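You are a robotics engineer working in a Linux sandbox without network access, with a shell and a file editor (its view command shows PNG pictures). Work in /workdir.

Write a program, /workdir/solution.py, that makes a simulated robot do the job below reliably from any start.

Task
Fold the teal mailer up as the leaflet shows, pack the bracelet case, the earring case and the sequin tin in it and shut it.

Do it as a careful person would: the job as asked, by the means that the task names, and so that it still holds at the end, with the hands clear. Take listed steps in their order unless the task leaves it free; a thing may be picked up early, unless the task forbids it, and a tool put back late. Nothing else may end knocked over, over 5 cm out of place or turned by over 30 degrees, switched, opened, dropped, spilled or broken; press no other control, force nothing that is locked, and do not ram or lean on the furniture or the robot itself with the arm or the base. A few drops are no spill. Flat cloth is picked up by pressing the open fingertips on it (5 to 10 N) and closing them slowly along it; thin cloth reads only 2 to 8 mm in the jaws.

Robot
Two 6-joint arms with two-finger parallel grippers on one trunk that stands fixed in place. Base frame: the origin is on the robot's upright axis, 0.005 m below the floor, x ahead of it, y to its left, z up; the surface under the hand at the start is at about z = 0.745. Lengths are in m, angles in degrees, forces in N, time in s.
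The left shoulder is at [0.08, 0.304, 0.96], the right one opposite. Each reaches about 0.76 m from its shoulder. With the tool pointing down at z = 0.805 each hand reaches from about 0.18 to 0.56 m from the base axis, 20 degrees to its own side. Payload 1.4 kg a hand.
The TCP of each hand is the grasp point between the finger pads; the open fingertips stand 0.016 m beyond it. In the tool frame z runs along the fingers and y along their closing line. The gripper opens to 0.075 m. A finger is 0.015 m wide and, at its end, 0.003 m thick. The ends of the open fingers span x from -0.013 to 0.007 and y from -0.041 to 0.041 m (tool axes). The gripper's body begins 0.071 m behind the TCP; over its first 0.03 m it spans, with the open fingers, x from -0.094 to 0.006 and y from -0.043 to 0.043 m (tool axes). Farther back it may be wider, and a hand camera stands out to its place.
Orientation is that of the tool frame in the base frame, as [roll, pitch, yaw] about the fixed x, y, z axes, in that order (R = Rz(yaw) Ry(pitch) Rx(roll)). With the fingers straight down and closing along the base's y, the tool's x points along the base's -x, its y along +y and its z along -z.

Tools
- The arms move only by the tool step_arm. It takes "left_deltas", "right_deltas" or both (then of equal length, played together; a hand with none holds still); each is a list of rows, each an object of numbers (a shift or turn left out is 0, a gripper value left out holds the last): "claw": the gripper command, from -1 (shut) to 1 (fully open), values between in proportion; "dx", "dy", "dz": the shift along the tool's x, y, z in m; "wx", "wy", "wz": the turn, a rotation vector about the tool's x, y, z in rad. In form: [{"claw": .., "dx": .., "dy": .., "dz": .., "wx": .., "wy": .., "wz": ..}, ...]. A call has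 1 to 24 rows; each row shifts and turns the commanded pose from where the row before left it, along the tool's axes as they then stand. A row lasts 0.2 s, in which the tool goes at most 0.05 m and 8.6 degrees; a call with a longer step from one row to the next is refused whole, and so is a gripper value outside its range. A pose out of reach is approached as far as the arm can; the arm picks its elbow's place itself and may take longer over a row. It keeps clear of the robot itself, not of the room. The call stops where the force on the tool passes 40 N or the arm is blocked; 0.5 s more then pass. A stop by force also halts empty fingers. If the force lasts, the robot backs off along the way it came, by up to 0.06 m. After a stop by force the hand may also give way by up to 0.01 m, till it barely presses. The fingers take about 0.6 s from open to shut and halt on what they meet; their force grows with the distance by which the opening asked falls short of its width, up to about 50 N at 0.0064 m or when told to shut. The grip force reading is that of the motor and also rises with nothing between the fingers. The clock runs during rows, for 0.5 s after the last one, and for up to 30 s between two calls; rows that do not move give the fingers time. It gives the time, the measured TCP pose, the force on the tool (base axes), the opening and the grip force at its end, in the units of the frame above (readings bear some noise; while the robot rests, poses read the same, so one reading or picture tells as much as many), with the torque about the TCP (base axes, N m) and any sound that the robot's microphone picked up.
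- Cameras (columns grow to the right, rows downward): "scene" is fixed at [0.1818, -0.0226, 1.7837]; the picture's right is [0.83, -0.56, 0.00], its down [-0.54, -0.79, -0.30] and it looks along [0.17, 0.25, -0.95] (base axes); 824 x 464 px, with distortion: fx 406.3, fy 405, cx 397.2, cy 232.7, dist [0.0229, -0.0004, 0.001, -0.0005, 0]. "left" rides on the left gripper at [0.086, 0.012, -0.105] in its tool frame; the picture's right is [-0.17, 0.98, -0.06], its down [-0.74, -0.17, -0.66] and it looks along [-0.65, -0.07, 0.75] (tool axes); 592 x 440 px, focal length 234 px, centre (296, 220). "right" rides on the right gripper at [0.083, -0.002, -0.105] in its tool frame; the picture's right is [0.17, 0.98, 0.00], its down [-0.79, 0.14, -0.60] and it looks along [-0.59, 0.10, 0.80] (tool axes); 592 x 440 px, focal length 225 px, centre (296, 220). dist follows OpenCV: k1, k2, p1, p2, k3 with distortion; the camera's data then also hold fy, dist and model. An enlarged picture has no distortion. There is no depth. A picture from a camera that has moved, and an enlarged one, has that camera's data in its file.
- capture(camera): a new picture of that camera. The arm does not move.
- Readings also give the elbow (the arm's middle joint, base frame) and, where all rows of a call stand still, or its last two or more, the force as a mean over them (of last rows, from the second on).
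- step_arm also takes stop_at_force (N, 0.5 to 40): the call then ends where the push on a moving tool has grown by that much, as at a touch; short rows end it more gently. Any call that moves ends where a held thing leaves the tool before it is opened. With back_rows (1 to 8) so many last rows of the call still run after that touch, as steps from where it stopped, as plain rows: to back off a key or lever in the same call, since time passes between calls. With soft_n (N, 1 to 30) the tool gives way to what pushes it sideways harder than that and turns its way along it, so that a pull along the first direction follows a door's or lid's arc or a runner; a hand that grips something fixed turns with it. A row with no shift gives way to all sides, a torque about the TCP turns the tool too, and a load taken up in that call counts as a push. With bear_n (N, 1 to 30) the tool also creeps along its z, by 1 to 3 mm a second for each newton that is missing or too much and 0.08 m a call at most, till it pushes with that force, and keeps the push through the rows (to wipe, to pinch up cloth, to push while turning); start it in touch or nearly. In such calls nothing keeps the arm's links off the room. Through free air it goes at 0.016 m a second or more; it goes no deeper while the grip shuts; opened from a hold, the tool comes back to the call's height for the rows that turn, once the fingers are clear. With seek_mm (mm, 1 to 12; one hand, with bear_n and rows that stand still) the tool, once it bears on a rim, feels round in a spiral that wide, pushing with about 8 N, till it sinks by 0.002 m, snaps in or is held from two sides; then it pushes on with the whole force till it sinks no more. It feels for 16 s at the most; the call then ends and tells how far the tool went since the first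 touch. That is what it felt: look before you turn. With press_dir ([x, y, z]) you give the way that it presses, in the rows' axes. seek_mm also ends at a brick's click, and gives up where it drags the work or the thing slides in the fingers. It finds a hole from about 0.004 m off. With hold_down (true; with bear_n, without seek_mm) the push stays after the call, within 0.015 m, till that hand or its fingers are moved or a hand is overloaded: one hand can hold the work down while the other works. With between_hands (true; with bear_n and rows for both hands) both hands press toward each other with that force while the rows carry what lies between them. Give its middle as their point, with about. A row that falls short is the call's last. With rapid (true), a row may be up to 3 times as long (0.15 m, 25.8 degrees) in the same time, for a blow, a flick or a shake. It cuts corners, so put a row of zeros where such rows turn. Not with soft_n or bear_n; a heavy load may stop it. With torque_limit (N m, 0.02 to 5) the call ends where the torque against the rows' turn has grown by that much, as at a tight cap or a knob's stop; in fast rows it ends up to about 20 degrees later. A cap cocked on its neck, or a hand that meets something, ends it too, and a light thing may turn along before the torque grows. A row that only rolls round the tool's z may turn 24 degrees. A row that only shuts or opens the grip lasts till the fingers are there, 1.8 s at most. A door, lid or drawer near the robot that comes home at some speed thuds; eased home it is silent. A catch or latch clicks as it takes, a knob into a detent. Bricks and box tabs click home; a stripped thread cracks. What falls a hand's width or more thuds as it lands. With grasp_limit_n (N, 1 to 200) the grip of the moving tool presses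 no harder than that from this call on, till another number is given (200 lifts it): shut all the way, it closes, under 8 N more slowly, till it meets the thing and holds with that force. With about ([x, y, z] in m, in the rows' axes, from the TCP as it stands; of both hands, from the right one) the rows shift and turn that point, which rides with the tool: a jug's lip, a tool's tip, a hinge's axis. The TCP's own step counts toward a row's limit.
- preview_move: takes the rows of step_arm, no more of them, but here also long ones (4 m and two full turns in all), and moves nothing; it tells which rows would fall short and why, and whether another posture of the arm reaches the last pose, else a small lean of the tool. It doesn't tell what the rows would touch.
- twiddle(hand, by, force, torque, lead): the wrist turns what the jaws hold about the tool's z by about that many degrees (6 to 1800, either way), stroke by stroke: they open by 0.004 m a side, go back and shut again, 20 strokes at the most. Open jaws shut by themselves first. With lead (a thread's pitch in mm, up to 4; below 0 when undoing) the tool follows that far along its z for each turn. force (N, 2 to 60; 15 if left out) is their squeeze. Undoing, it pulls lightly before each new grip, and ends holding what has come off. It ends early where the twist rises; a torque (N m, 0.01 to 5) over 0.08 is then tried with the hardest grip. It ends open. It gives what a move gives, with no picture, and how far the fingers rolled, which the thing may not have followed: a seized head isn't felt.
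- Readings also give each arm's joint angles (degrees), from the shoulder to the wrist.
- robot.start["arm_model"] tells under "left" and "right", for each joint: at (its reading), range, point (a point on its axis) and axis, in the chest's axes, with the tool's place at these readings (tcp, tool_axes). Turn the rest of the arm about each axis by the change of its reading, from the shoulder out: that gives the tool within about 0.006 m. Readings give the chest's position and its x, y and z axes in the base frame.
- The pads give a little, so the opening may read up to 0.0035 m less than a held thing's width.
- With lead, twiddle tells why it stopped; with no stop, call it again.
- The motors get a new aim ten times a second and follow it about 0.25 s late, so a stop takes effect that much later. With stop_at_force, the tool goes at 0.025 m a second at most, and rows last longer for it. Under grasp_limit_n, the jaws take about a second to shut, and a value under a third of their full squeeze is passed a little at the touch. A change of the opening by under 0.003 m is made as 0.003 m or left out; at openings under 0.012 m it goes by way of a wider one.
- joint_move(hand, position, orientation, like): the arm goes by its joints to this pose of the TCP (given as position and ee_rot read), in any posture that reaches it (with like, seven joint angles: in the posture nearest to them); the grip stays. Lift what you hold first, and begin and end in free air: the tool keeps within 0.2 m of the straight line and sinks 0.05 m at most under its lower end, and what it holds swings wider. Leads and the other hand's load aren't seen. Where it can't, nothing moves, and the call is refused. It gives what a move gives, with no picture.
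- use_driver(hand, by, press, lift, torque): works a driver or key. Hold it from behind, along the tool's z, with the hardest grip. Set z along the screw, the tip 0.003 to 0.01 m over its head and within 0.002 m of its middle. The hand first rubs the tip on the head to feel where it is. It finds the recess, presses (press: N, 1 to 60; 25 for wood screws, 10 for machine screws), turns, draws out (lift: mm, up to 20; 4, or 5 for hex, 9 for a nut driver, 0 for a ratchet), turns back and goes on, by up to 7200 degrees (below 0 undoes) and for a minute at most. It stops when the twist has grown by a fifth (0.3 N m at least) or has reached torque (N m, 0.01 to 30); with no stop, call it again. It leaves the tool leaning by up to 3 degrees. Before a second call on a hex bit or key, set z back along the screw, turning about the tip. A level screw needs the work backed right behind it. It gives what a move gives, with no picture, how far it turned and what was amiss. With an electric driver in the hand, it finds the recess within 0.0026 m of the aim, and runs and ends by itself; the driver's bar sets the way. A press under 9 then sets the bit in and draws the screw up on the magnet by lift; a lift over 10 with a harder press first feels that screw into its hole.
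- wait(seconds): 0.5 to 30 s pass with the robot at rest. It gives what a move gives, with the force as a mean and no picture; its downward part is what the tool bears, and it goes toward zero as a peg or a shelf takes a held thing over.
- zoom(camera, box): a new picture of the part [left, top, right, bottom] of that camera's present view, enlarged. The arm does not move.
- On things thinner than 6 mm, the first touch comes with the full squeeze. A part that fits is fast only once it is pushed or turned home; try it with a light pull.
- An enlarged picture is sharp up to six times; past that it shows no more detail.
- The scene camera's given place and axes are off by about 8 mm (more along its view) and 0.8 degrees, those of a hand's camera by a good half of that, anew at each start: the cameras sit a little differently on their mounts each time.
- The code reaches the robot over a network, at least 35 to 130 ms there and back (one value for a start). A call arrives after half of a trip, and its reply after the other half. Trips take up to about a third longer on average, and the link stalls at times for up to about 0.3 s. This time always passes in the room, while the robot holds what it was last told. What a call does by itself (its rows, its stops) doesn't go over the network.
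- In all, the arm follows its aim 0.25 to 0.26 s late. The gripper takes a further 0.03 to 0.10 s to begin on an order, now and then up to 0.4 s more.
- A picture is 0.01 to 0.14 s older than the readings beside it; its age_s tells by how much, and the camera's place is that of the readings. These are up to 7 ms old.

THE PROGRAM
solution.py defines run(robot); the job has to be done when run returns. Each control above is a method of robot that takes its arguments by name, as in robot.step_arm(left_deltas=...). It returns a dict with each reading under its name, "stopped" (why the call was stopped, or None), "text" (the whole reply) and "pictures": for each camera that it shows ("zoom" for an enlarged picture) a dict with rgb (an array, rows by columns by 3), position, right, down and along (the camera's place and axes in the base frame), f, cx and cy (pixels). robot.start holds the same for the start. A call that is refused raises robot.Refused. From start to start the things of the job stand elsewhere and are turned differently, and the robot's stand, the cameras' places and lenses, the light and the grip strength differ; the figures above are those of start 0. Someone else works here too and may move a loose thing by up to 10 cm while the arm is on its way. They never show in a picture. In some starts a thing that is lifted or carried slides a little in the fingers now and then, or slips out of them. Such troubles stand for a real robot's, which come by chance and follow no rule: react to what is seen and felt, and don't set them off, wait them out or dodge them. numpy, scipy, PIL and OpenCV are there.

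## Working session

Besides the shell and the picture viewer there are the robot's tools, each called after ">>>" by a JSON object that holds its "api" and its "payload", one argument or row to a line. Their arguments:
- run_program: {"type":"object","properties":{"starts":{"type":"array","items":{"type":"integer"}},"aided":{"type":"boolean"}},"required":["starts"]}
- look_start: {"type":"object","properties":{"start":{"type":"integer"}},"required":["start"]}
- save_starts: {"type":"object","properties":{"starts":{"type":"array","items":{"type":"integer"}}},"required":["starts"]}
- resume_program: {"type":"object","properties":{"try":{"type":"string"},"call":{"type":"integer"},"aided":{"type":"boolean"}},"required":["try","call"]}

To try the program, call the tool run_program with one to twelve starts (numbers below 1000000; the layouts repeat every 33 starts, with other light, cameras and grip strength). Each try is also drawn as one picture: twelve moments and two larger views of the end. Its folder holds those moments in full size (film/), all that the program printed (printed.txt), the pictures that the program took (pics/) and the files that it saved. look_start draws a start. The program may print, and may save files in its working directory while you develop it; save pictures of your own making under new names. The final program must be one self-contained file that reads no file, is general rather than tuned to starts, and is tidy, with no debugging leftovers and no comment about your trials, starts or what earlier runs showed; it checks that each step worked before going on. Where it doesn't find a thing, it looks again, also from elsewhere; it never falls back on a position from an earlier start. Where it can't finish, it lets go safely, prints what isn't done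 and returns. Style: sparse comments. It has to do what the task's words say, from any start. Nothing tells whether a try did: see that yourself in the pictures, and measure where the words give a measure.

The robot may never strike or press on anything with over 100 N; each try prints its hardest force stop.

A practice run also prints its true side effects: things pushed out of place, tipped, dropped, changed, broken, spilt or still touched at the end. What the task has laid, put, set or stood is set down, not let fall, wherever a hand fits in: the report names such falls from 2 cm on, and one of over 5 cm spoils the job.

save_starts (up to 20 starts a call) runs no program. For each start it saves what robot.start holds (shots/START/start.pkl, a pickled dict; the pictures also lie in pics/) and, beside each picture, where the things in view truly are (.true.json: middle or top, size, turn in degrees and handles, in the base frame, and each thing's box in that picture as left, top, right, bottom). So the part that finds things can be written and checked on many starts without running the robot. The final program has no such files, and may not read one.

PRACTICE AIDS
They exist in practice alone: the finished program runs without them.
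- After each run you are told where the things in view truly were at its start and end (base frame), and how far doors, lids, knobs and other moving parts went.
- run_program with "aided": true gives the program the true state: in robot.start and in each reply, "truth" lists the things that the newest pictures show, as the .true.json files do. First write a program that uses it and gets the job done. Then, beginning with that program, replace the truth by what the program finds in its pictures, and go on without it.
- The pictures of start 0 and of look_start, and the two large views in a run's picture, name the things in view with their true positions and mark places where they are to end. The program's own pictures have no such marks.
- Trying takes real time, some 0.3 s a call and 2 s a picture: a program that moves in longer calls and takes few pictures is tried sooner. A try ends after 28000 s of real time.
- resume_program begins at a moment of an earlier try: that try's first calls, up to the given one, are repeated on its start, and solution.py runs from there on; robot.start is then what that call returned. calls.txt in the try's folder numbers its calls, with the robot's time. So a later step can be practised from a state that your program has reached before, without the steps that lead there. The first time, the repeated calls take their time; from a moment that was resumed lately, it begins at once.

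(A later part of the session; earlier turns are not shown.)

View /workdir/dev/m0.png

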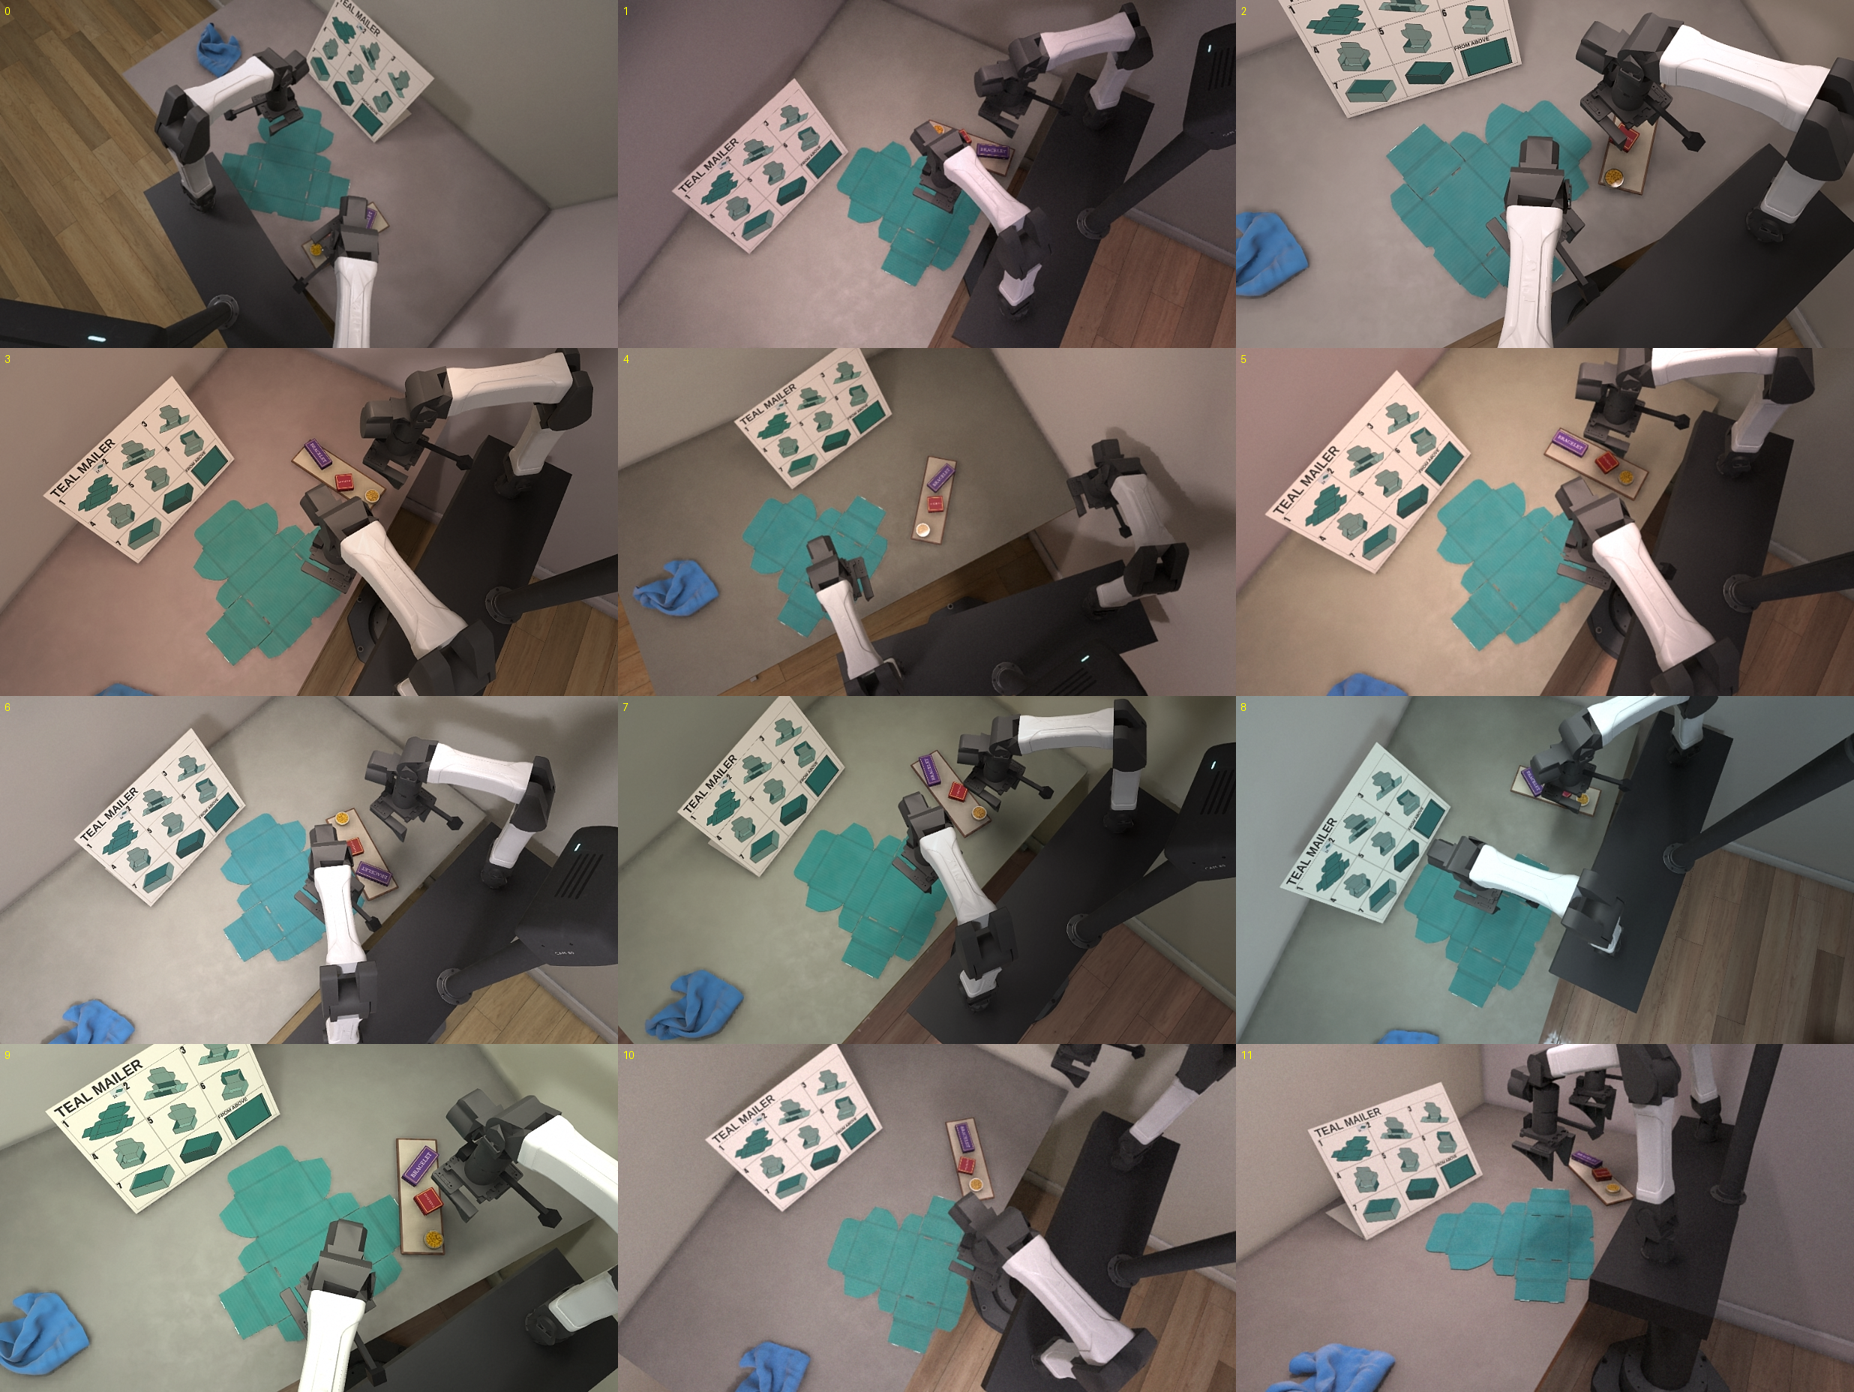

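```bash
cd /workdir && cat > solution.py <<'E'
import numpy as np, json
def run(robot):
    r=robot.zoom(camera="scene", box=[50,30,320,290])
    print(r.keys()); print(r['text'])
    for b in ([90,140,180,220],[140,100,230,180],[200,60,290,140],[120,180,210,260],[170,130,260,210],[210,90,300,170],[150,210,240,290],[195,160,285,240],[235,115,325,195]):
        robot.zoom(camera="scene", box=b)
    r=robot.joint_move(hand="left", position=[0.15,0.6,1.0], orientation=[180,0,-120])
    print(r['text'])
    r=robot.joint_move(hand="right", position=[0.2,-0.55,1.0], orientation=[180,0,120])
    r=robot.capture(camera="scene")
    print(json.dumps(r.get('truth')))
    r=robot.zoom(camera="scene", box=[230,180,480,430])
    print(json.dumps(r.get('truth')))
    for b in ([240,190,380,290],[350,190,490,290],[250,320,390,420],[350,280,490,400]):
        robot.zoom(camera="scene", box=b)
E
```

```text
(no output)
```

>>> {"api": "run_program", "payload": {
  "starts": [3],
  "aided": true
}}

```text
start 3: the program ran to its end; ended at 6 s after 18 calls; force stops 1, the hardest at 63 N; side effects: none; picture: runs/003_start3/film.png
truly, at the start (base frame, m): teal mailer middle [0.441, 0.228, 0.747], turned -104.0 degrees; bracelet case middle [0.57, -0.175, 0.763], turned 155.0 degrees; teal mailer inside top [0.445, 0.227, 0.749], turned -104.0 degrees; earring case middle [0.453, -0.131, 0.763], turned -142.0 degrees; sequin tin middle [0.361, -0.133, 0.763], turned 45.0 degrees; teal mailer right front ear middle [0.323, 0.131, 0.747], turned to -0.0 degrees (shut 90.0, open 0.0); teal mailer front wall middle [0.351, 0.25, 0.747], turned to 0.0 degrees (shut 90.0, open 0.0); teal mailer right outer wall middle [0.41, 0.102, 0.747], turned to 0.0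 degrees (shut 90.0, open 0.0); teal mailer right wall top middle [0.402, 0.068, 0.747], turned to 0.0 degrees (shut 90.0, open 0.0); teal mailer right inner wall middle [0.394, 0.034, 0.747], turned to 0.0 degrees (shut 90.0, open 0.0); order board middle [0.485, -0.15, 0.75], turned -96.0 degrees; teal mailer right back ear middle [0.501, 0.088, 0.747], turned to 0.0 degrees (shut 90.0, open 0.0); teal mailer left front ear middle [0.38, 0.369, 0.747], turned to -0.0 degrees (shut 90.0, open 0.0); teal mailer back wall middle [0.531, 0.206, 0.747], turned to -0.0 degrees (shut 90.0, open 0.0); teal mailer left outer wall middle [0.471, 0.355, 0.747], turned to 0.0 degrees (shut 90.0, open 0.0); teal mailer left wall top middle [0.479, 0.388, 0.747], turned to 0.0 degrees (shut 90.0, open 0.0)
truly, at the end (base frame, m): teal mailer middle [0.441, 0.228, 0.747], turned -104.0 degrees; bracelet case middle [0.57, -0.175, 0.763], turned 155.0 degrees; teal mailer inside top [0.445, 0.227, 0.749], turned -104.0 degrees; earring case middle [0.453, -0.131, 0.763], turned -142.0 degrees; sequin tin middle [0.361, -0.133, 0.763], turned 45.0 degrees; teal mailer left front ear middle [0.38, 0.369, 0.747], turned to -0.0 degrees (shut 90.0, open 0.0); order board middle [0.485, -0.15, 0.75], turned -96.0 degrees
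truly, parts that move: teal mailer right front ear turns from 90 (shut) to 0 (open) degrees: -0 at the start, -0 to -0 on the way, -0 at the end; teal mailer front wall turns from 90 (shut) to 0 (open) degrees: 0 at the start, 0 to 0 on the way, 0 at the end; teal mailer right outer wall turns from 90 (shut) to 0 (open) degrees: 0 at the start, 0 to 0 on the way, 0 at the end; teal mailer right wall top turns from 90 (shut) to 0 (open) degrees: 0 at the start, 0 to 0 on the way, 0 at the end; teal mailer right inner wall turns from 90 (shut) to 0 (open) degrees: 0 at the start, 0 to 0 on the way, 0 at the end; teal mailer right back ear turns from 90 (shut) to 0 (open) degrees: 0 at the start, 0 to 0 on the way, 0 at the end; teal mailer left front ear turns from 90 (shut) to 0 (open) degrees: -0 at the start, -0 to -0 on the way, -0 at the end; teal mailer back wall turns from 90 (shut) to 0 (open) degrees: -0 at the start, -0 to -0 on the way, -0 at the end
109]
right_position: [0.3087, -0.1209, 0.9933]
right_ee_rot: [-180.0, -0.7, -179.9]
right_force: [0.9, 0.1, 0.1]
right_wrist_torque: [0.0, 0.0, -0.03]
right_finger_gap: 0.075
right_finger_force: 0.0
right_joint angles: [31.3, 16.3, 0.0, 83.0, 81.3, 89.7, 31.2]
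right_elbow: [0.1401, -0.2511, 1.2131]
chest position: [-0.0001, -0.0001, 0.9601]
chest axes: [[1.0, 0.0002, 0.0], [-0.0002, 1.0, 0.0], [0.0, 0.0, 1.0]]
[{"name": "teal mailer", "centre": [0.441, 0.228, 0.747], "size": [0.196, 0.123, 0.003], "yaw": -104.0, "tilt": 0, "foot_top_z": [0.746, 0.749]}, {"name": "bracelet case", "centre": [0.57, -0.175, 0.763], "size": [0.1, 0.04, 0.017], "yaw": 155.0, "tilt": 0, "foot_top_z": [0.755, 0.772]}, {"name": "teal mailer inside", "top": [0.445, 0.227, 0.749], "size": [0.152, 0.096], "yaw": -104.0}, {"name": "earring case", "centre": [0.453, -0.131, 0.763], "size": [0.05, 0.05, 0.017], "yaw": -142.0, "tilt": 0, "foot_top_z": [0.755, 0.772]}, {"name": "sequin tin", "centre": [0.361, -0.133, 0.763], "size": [0.044, 0.044, 0.017], "yaw": 45.0, "tilt": 0, "foot_top_z": [0.755, 0.772]}, {"name": "teal mailer left front ear", "centre": [0.38, 0.369, 0.747], "handles": [[0.389, 0.389, 0.747]], "moves": "turns", "axis": [0.97, -0.23, 0.0], "pivot": [0.372, 0.342, 0.747], "now": -0.0, "shut_open": [90.0, 0.0]}, {"name": "order board", "centre": [0.485, -0.15, 0.75], "size": [0.1, 0.29, 0.009], "yaw": -96.0, "tilt": 0, "foot_top_z": [0.746, 0.755]}]
[{"name": "teal mailer", "centre": [0.441, 0.228, 0.747], "size": [0.196, 0.123, 0.003], "yaw": -104.0, "tilt": 0, "foot_top_z": [0.746, 0.749]}, {"name": "bracelet case", "centre": [0.57, -0.175, 0.763], "size": [0.1, 0.04, 0.017], "yaw": 155.0, "tilt": 0, "foot_top_z": [0.755, 0.772]}, {"name": "teal mailer inside", "top": [0.445, 0.227, 0.749], "size": [0.152, 0.096], "yaw": -104.0}, {"name": "earring case", "centre": [0.453, -0.131, 0.763], "size": [0.05, 0.05, 0.017], "yaw": -142.0, "tilt": 0, "foot_top_z": [0.755, 0.772]}, {"name": "sequin tin", "centre": [0.361, -0.133, 0.763], "size": [0.044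, 0.044, 0.017], "yaw": 45.0, "tilt": 0, "foot_top_z": [0.755, 0.772]}, {"name": "teal mailer left front ear", "centre": [0.38, 0.369, 0.747], "handles": [[0.389, 0.389, 0.747]], "moves": "turns", "axis": [0.97, -0.23, 0.0], "pivot": [0.372, 0.342, 0.747], "now": -0.0, "shut_open": [90.0, 0.0]}, {"name": "order board", "centre": [0.485, -0.15, 0.75], "size": [0.1, 0.29, 0.009], "yaw": -96.0, "tilt": 0, "foot_top_z": [0.746, 0.755]}]
```

```bash
cd /workdir && ls -R runs | head -80; cat runs/003_start3/calls.txt; head -c 2500 runs/003_start3/printed.txt
```

```text
runs:
003_start3

runs/003_start3:
calls.txt
film
film.png
pics
printed.txt
solution.py

runs/003_start3/film:
00_0s.png
01_0s.png
02_5s.png
03_5s.png
04_5s.png
05_5s.png
06_5s.png
07_5s.png
08_5s.png
09_5s.png
10_6s.png
11_6s.png

runs/003_start3/pics:
000_left.json
000_left.png
000_right.json
000_right.png
000_scene.json
000_scene.png
001_zoom.json
001_zoom.png
002_zoom.json
002_zoom.png
003_zoom.json
003_zoom.png
004_zoom.json
004_zoom.png
005_zoom.json
005_zoom.png
006_zoom.json
006_zoom.png
007_zoom.json
007_zoom.png
008_zoom.json
008_zoom.png
009_zoom.json
009_zoom.png
010_zoom.json
010_zoom.png
014_scene.json
014_scene.png
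015_zoom.json
015_zoom.png
016_zoom.json
016_zoom.png
017_zoom.json
017_zoom.png
018_zoom.json
018_zoom.png
019_zoom.json
019_zoom.png
1 0.1 s zoom
2 0.3 s zoom
3 0.4 s zoom
4 0.6 s zoom
5 0.7 s zoom
6 0.9 s zoom
7 1.0 s zoom
8 1.2 s zoom
9 1.4 s zoom
10 1.5 s zoom
11 3.5 s joint_move
12 5.2 s joint_move
13 5.4 s capture
14 5.5 s zoom
15 5.7 s zoom
16 6.1 s zoom
17 6.3 s zoom
18 6.4 s zoom
dict_keys(['stopped', 'text', '1.75 times; it has an f, cx and cy of its own', 'truth', 'pictures'])
1.75 times; it has an f, cx and cy of its own
time_s: 3.5
left_position: [0.1502, 0.5993, 1.0001]
left_ee_rot: [179.5, 0.6, -119.9]
left_force: [-1.7, -6.6, -3.0]
left_wrist_torque: [0.02, -0.02, 0.04]
left_finger_gap: 0.075
left_finger_force: 0.0
left_joint angles: [-71.4, 18.2, 0.0, 78.8, 82.4, 90.4, -11.3]
left_elbow: [0.093, 0.3968, 1.2109]
right_position: [0.3087, -0.1209, 0.9933]
right_ee_rot: [-180.0, -0.7, -179.9]
right_force: [0.9, 0.1, 0.1]
right_wrist_torque: [0.0, 0.0, -0.03]
right_finger_gap: 0.075
right_finger_force: 0.0
right_joint angles: [31.3, 16.3, 0.0, 83.0, 81.3, 89.7, 31.2]
right_elbow: [0.1401, -0.2511, 1.2131]
chest position: [-0.0001, -0.0001, 0.9601]
chest axes: [[1.0, 0.0002, 0.0], [-0.0002, 1.0, 0.0], [0.0, 0.0, 1.0]]
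[{"name": "teal mailer", "centre": [0.441, 0.228, 0.747], "size": [0.196, 0.123, 0.003], "yaw": -104.0, "tilt": 0, "foot_top_z": [0.746, 0.749]}, {"name": "bracelet case", "centre": [0.57, -0.175, 0.763], "size": [0.1, 0.04, 0.017], "yaw": 155.0, "tilt": 0, "foot_top_z": [0.755, 0.772]}, {"name": "teal mailer inside", "top": [0.445, 0.227, 0.749], "size": [0.152, 0.096], "yaw": -104.0}, {"name": "earring case", "centre": [0.453, -0.131, 0.763], "size": [0.05, 0.05, 0.017], "yaw": -142.0, "tilt": 0, "foot_top_z": [0.755, 0.772]}, {"name": "sequin tin", "centre": [0.361, -0.133, 0.763], "size": [0.044, 0.044, 0.017], "yaw": 45.0, "tilt": 0, "foot_top_z": [0.755, 0.772]}, {"name": "teal mailer left front ear", "centre": [0.38, 0.369, 0.747], "handles": [[0.389, 0.389, 0.747]], "moves": "turns", "axis": [0.97, -0.23, 0.0], "pivot": [0.372, 0.342, 0.747], "now": -0.0, "shut_open": [90.0, 0.0]}, {"name": "order board", "centre": [0.485, -0.15, 0.75], "size": [0.1, 0.29, 0.009], "yaw": -96.0, "tilt": 0, "foot_top_z": [0.746, 0.755]}]
[{"name": "teal mailer", "centre": [0.441, 0.228, 0.747], "size": [0.196, 0.123, 0.003], "yaw": -104.0, "tilt": 0, "foot_top_z": [0.746, 0.749]}, {"name": "bracelet case", "centre": [0.57, -0.175, 0.763], "size": [0.1, 0.04, 0.017], "yaw": 155.0, "tilt": 0, "foot_top_z": [0.755, 0.772]}, {"name": "teal mailer inside", "top": [0.445, 0.227, 0.749], "size": [0.152, 0.096], "yaw": -104.0}, {"name": "earring case", "centre": [0.453, -0.131, 0.763], "size": [0.05, 0.05, 0.017], "yaw": -142.0, "tilt": 0, "foot_top_z": [0.755, 0.772]}, {"name": "sequin tin", "centre": [0.361, -0.133, 0.763], "size": 
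```

View /workdir/runs/003_start3/film.png

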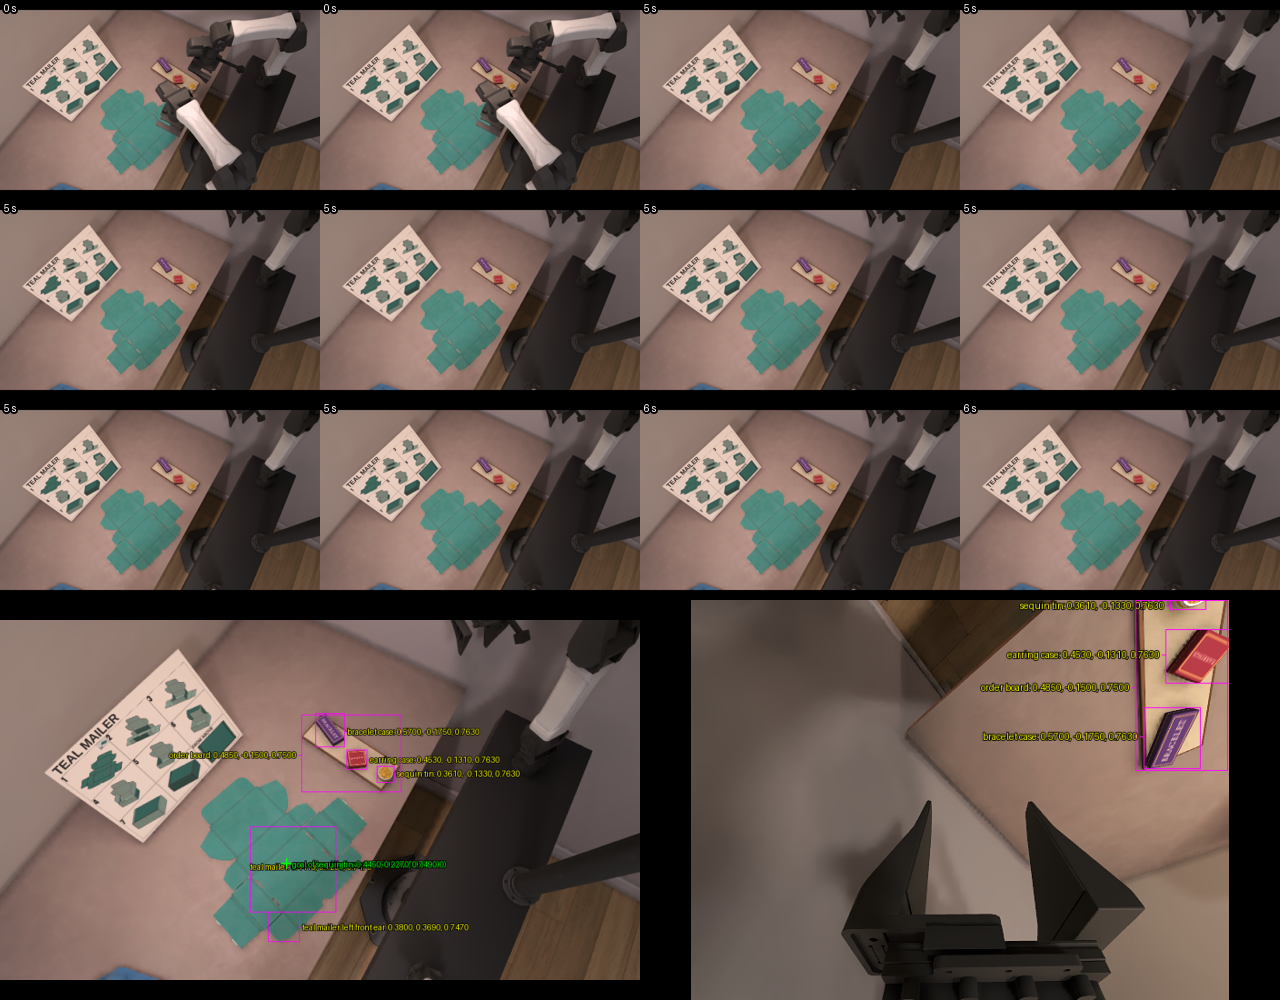

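View /workdir/runs/003_start3/pics/001_zoom.png

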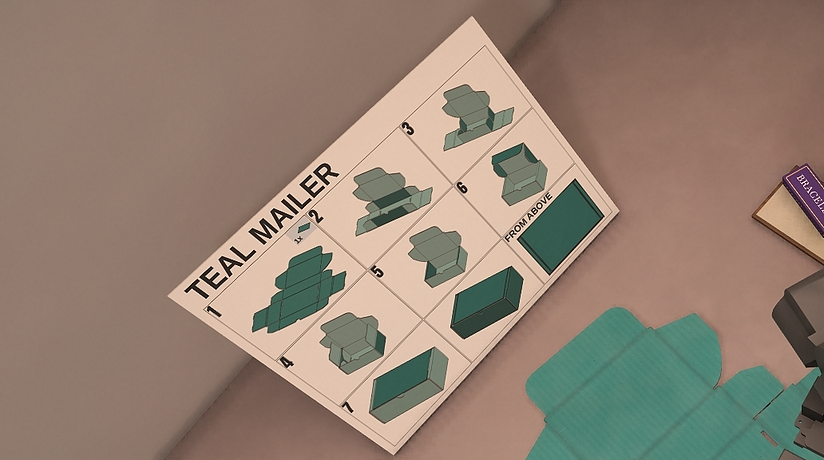

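```bash
cd /workdir && cat runs/003_start3/pics/002_zoom.json; cat > dev/mont.py <<'E'
import sys
from PIL import Image, ImageDraw
def mont(files,out,cols=3,w=None):
    ims=[Image.open(f).convert('RGB') for f in files]
    if w: ims=[i.resize((w,int(i.size[1]*w/i.size[0]))) for i in ims]
    W=max(i.size[0] for i in ims);H=max(i.size[1] for i in ims)
    M=Image.new('RGB',(W*cols,H*((len(ims)+cols-1)//cols)))
    for k,i in enumerate(ims):
        ImageDraw.Draw(i).text((3,3),files[k].split('/')[-1],fill='yellow')
        M.paste(i,(W*(k%cols),H*(k//cols)))
    M.save(out);print(M.size)
if __name__=='__main__':
    mont(sys.argv[4:],sys.argv[1],int(sys.argv[2]),int(sys.argv[3]) or None)
E
python3 dev/mont.py dev/a.png 3 0 runs/003_start3/pics/00[2-9]_zoom.png runs/003_start3/pics/010_zoom.png; python3 dev/mont.py dev/b.png 2 0 runs/003_start3/pics/01[6-9]_zoom.png
```

```text
{"position": [0.2935, 0.358, 1.748], "right": [-0.849, -0.5284, 0.0], "down": [-0.4965, 0.7977, -0.3422], "along": [0.1808, -0.2905, -0.9396], "f": 2765.7, "cx": 1915.5, "cy": 546.0, "age_s": 0.043}(2472, 1380)
(1648, 920)
```

View /workdir/dev/a.png

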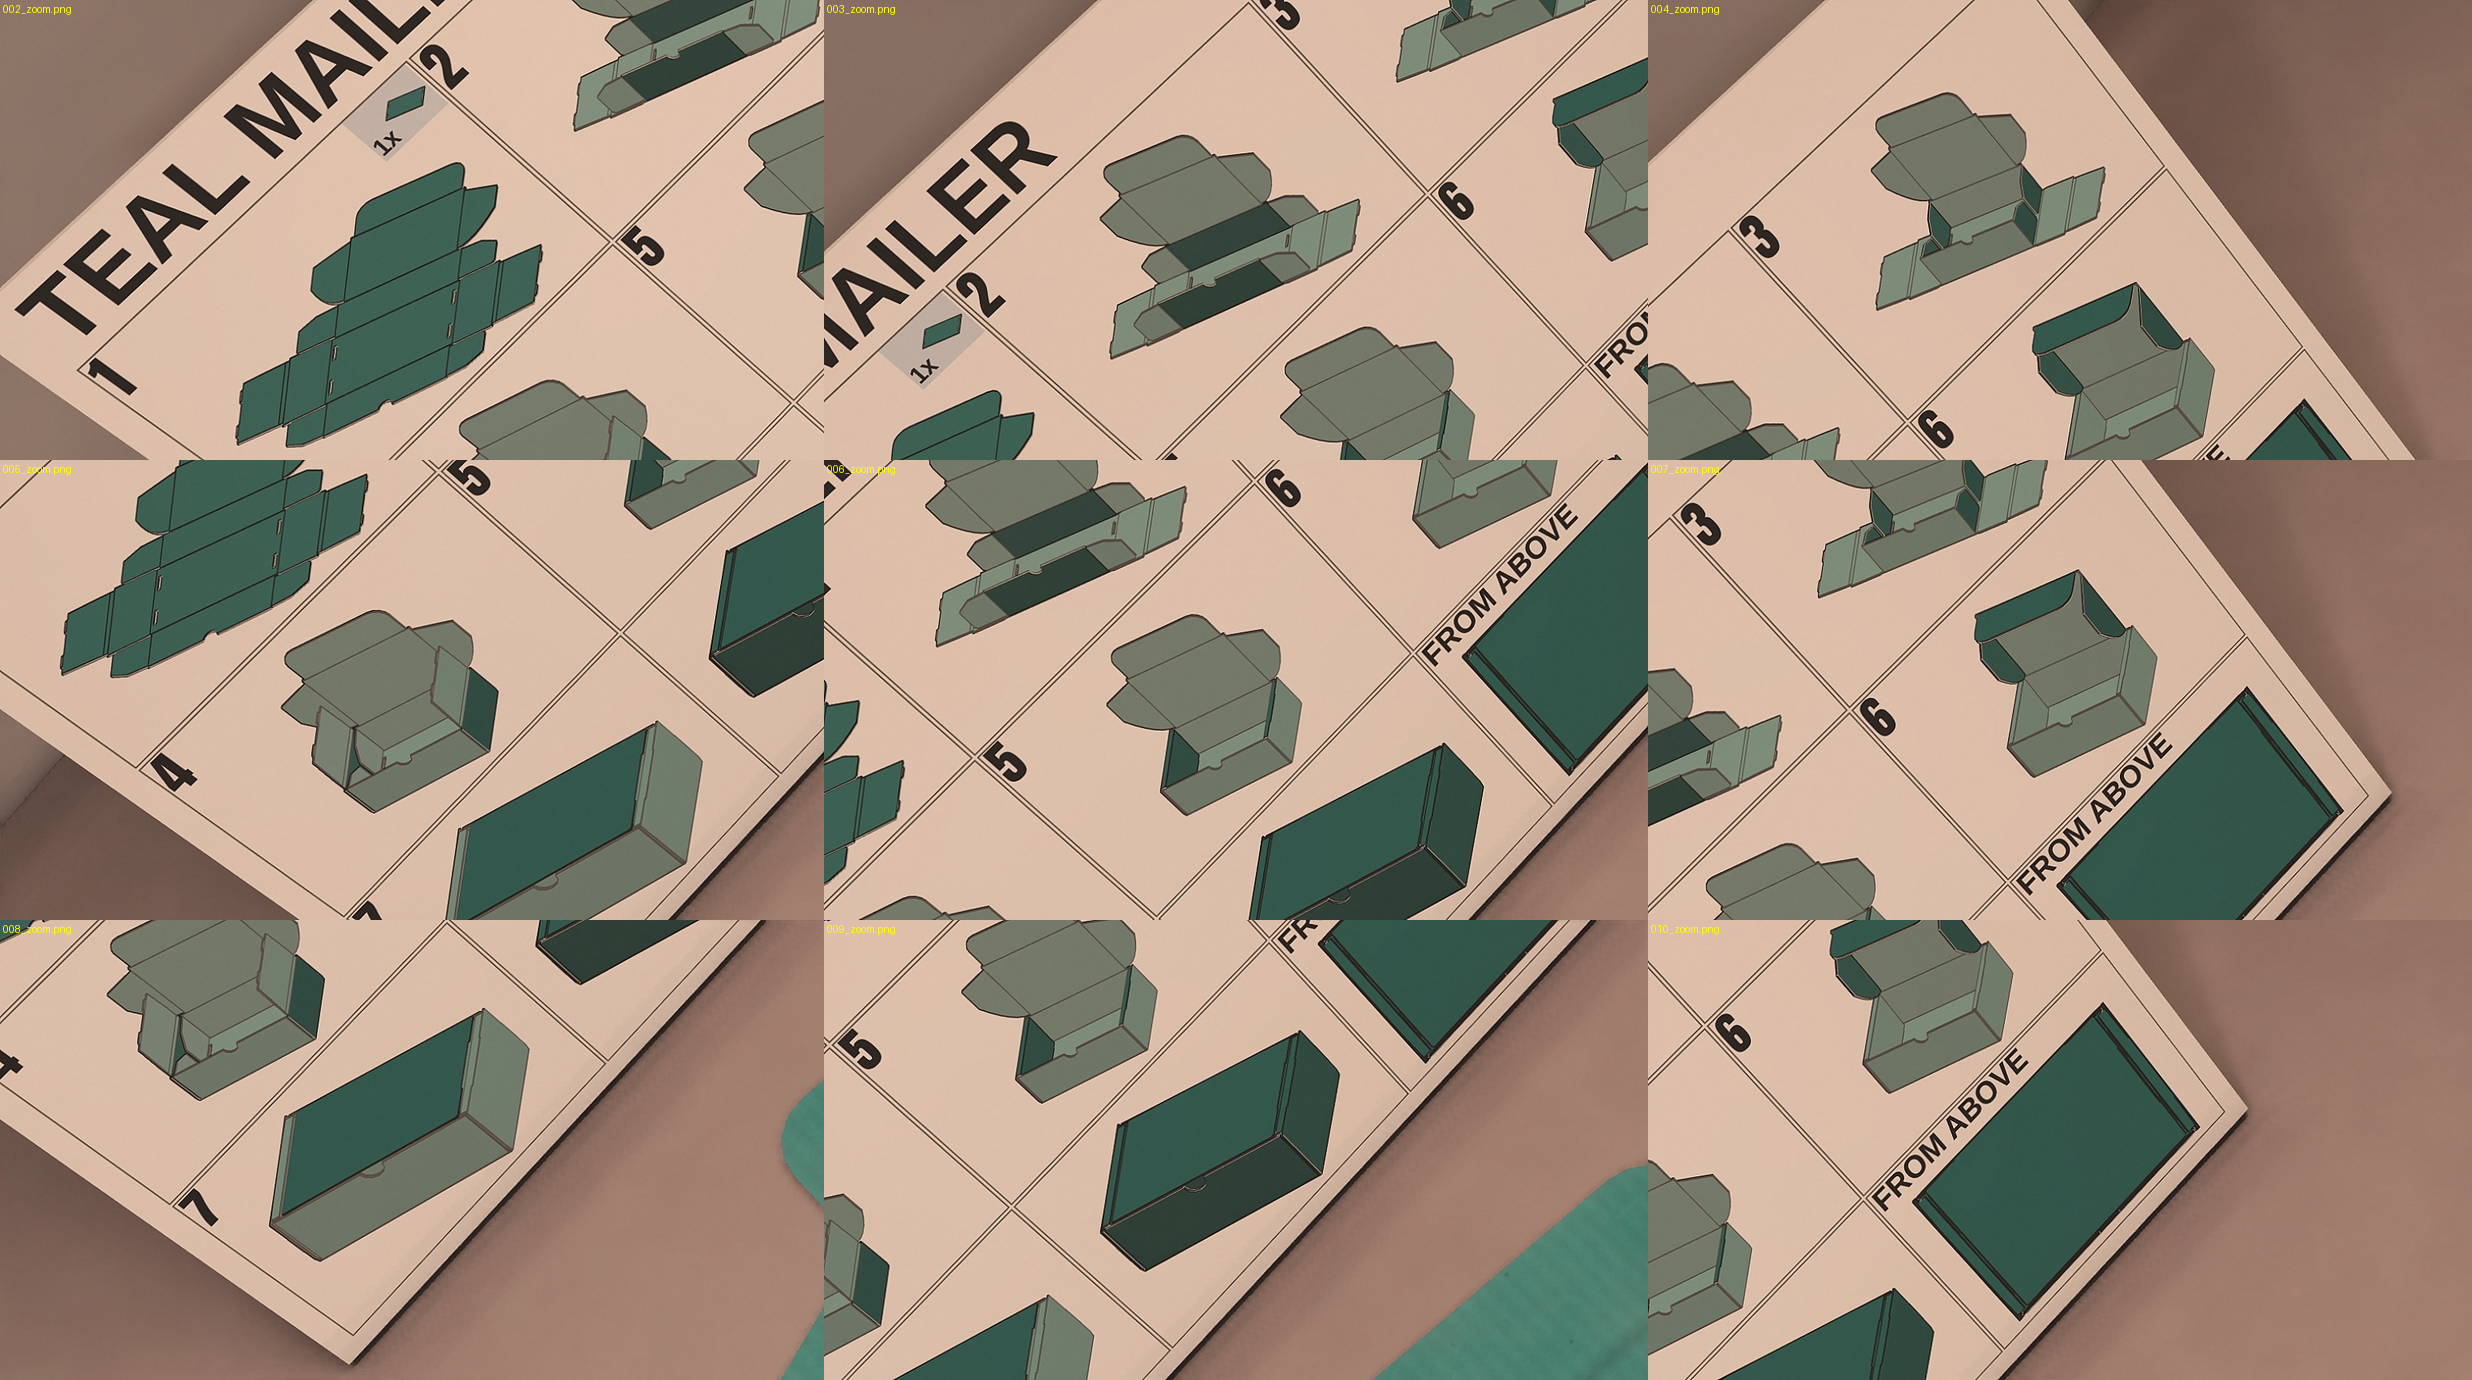

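View /workdir/dev/b.png

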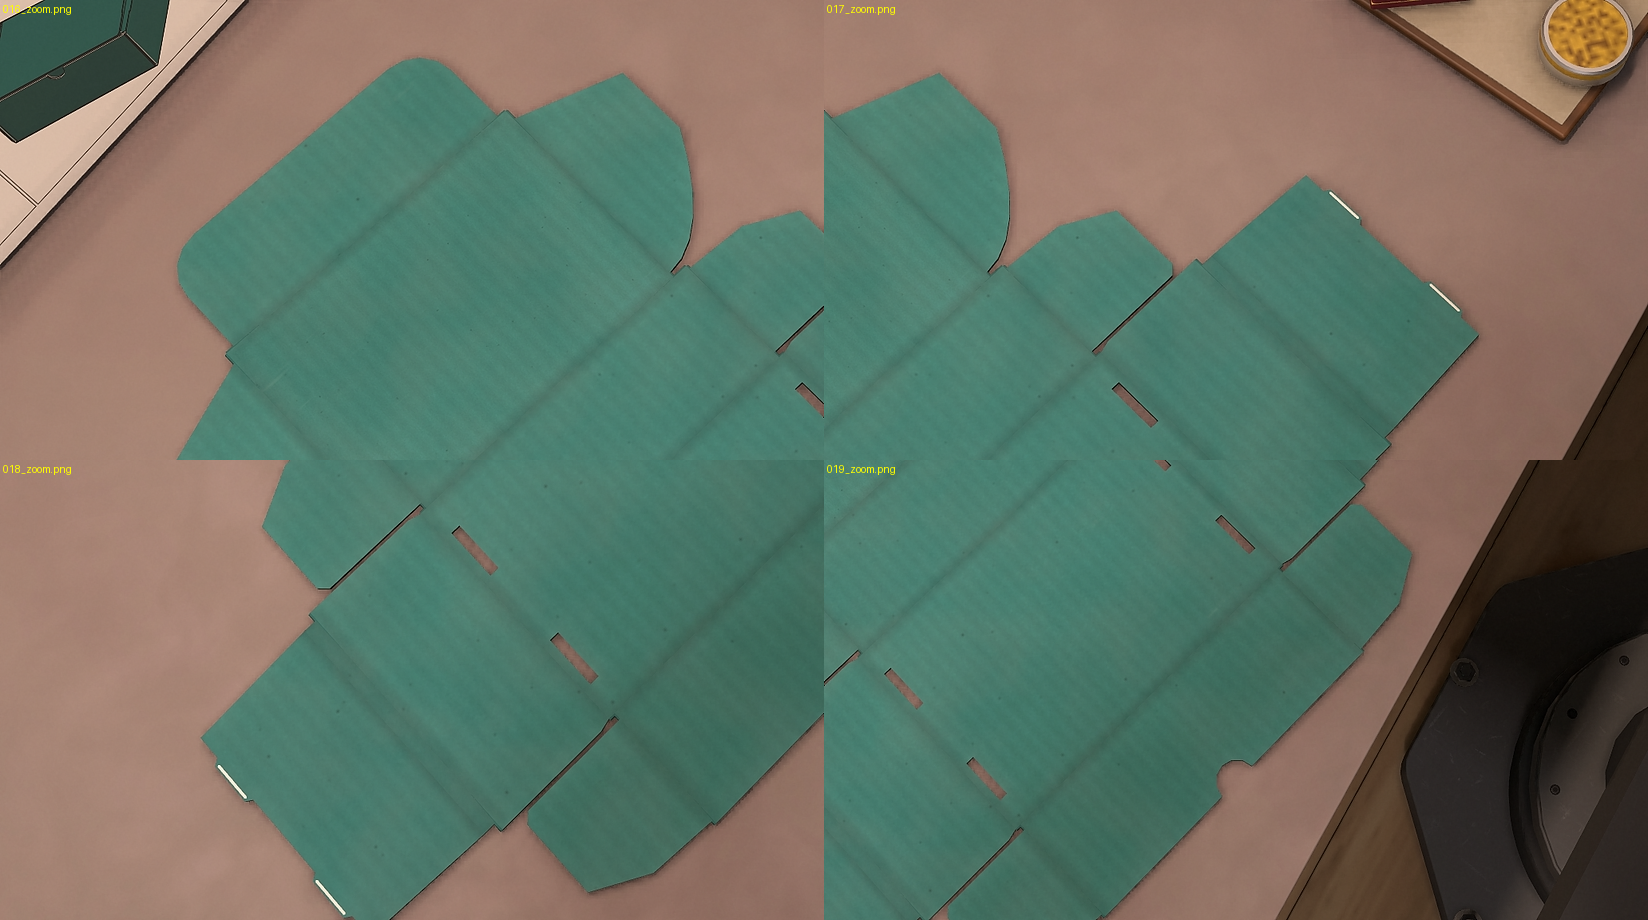

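```bash
cd /workdir && cat > dev/geo.py <<'E'
import json,pickle,numpy as np,collections
A=collections.defaultdict(list)
for s in range(33):
    T={}
    for c in ['scene','left','right']:
        for t in json.load(open(f'shots/{s}/pics/000_{c}.true.json'))['things']: T[t['name']]=t
    m=T['teal mailer']; c=np.array(m['centre']); 
    a=np.radians(m['yaw'])
    for n in ['teal mailer tuck flap','teal mailer lid']:
        if n in T:
            d=np.array(T[n]['centre'])-c; a=np.arctan2(d[1],d[0])-np.pi/2; break
    R=np.array([[np.cos(a),np.sin(a),0],[-np.sin(a),np.cos(a),0],[0,0,1]])
    for n,t in T.items():
        if 'pivot' in t:
            A[n].append(np.r_[R@(t['centre']-c),R@(t['pivot']-c),R@t['axis']/1000,R@(t['handles'][0]-c) if 'handles' in t else [0,0,0]])
        elif 'top' in t: A[n].append(R@(t['top']-c))
np.set_printoptions(suppress=True,precision=1,linewidth=200)
for n in sorted(A): print(n.ljust(32),len(A[n]),np.mean(A[n],0)*1000, np.std(A[n],0).max()*1000)
E
python3 dev/geo.py
cat > dev/rect.py <<'E'
import json,numpy as np,cv2
c=np.array([0.441,0.228,0.7485]);a=np.radians(-103.55)
U=np.array([np.cos(a),np.sin(a),0]);V=np.array([-np.sin(a),np.cos(a),0])
S=4
us=np.arange(-240*S,240*S)/S/1000;vs=np.arange(310*S,-140*S,-1)/S/1000
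P=c+us[None,:,None]*U+vs[:,None,None]*V
out=np.zeros(P.shape,np.uint8)
for k in [15,16,17,18,19]:
    j=json.load(open(f'runs/003_start3/pics/0{k}_zoom.json'));im=cv2.imread(f'runs/003_start3/pics/0{k}_zoom.png')
    d=P-j['position'];z=d@j['along'];x=(d@j['right'])/z*j['f']+j['cx'];y=(d@j['down'])/z*j['f']+j['cy']
    w=cv2.remap(im,x.astype('f4'),y.astype('f4'),cv2.INTER_CUBIC)
    m=(x>1)&(x<im.shape[1]-2)&(y>1)&(y<im.shape[0]-2)
    out[m]=w[m]
cv2.imwrite('dev/rect.png',out)
E
python3 dev/rect.py
```

```text
teal mailer back wall            32 [-0.1 93.2  0.  -0.  61.6  0.   1.  -0.   0.   0.   0.   0. ] 0.6316247596402497
teal mailer front wall           32 [ -0.1 -92.7   0.   -0.  -61.5   0.   -1.   -0.    0.    0.    0.    0. ] 0.5823207951213735
teal mailer inside               33 [-0.1  4.1  1.7] 0.46829378390128296
teal mailer left back ear        12 [-122.6   91.7    0.   -95.3   93.7    0.    -0.     1.     0.  -144.6   87.8    0. ] 0.7312782738324826
teal mailer left front ear       27 [-122.5  -91.8    0.   -94.8  -93.7    0.    -0.     1.     0.  -144.4  -87.8    0. ] 1.0227074794805853
teal mailer left inner wall      13 [-199.2    0.1    0.  -168.    -0.     0.     0.     1.     0.  -222.4    0.1    0. ] 1.292877625412686
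teal mailer left lid wing        1 [-110.3  185.2    0.   -86.8  182.4    0.     0.     1.     0.  -132.6  197.9    0. ] 0.0
teal mailer left outer wall      31 [-130.1    0.     0.   -98.5    0.     0.    -0.     1.     0.     0.     0.     0. ] 0.9220011360705811
teal mailer left wall top        27 [-164.9   -0.2    0.  -161.5   -0.1    0.    -0.     1.     0.     0.     0.     0. ] 1.1450014664331314
teal mailer lid                  6 [ -0.  184.7   0.    0.  124.6   0.    1.    0.    0.    0.    0.    0. ] 0.38875338773681967
teal mailer right back ear       20 [122.4  91.8   0.   94.9  93.8   0.    0.   -1.    0.  144.3  87.7   0. ] 0.762816144555023
teal mailer right front ear      32 [122.3 -91.6   0.   94.8 -93.7   0.   -0.   -1.    0.  144.4 -87.6   0. ] 0.889250276993258
teal mailer right inner wall     31 [199.1   0.1   0.  168.    0.    0.    0.   -1.    0.  222.3   0.1   0. ] 1.2098587722022174
teal mailer right lid wing       6 [110.5 185.4   0.   87.1 182.7   0.   -0.   -1.    0.  133.  198.1   0. ] 0.695544585087956
teal mailer right outer wall     31 [129.9   0.    0.   98.2   0.1   0.    0.   -1.    0.    0.    0.    0. ] 0.7958372455164674
teal mailer right wall top       32 [164.8  -0.    0.  161.2   0.    0.    0.   -1.    0.    0.    0.    0. ] 0.9869544592165912
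teal mailer tuck flap            2 [  0.  272.1   0.   -0.3 243.9   0.    1.   -0.    0.   -0.1 292.    0. ] 0.5714401197263806
```

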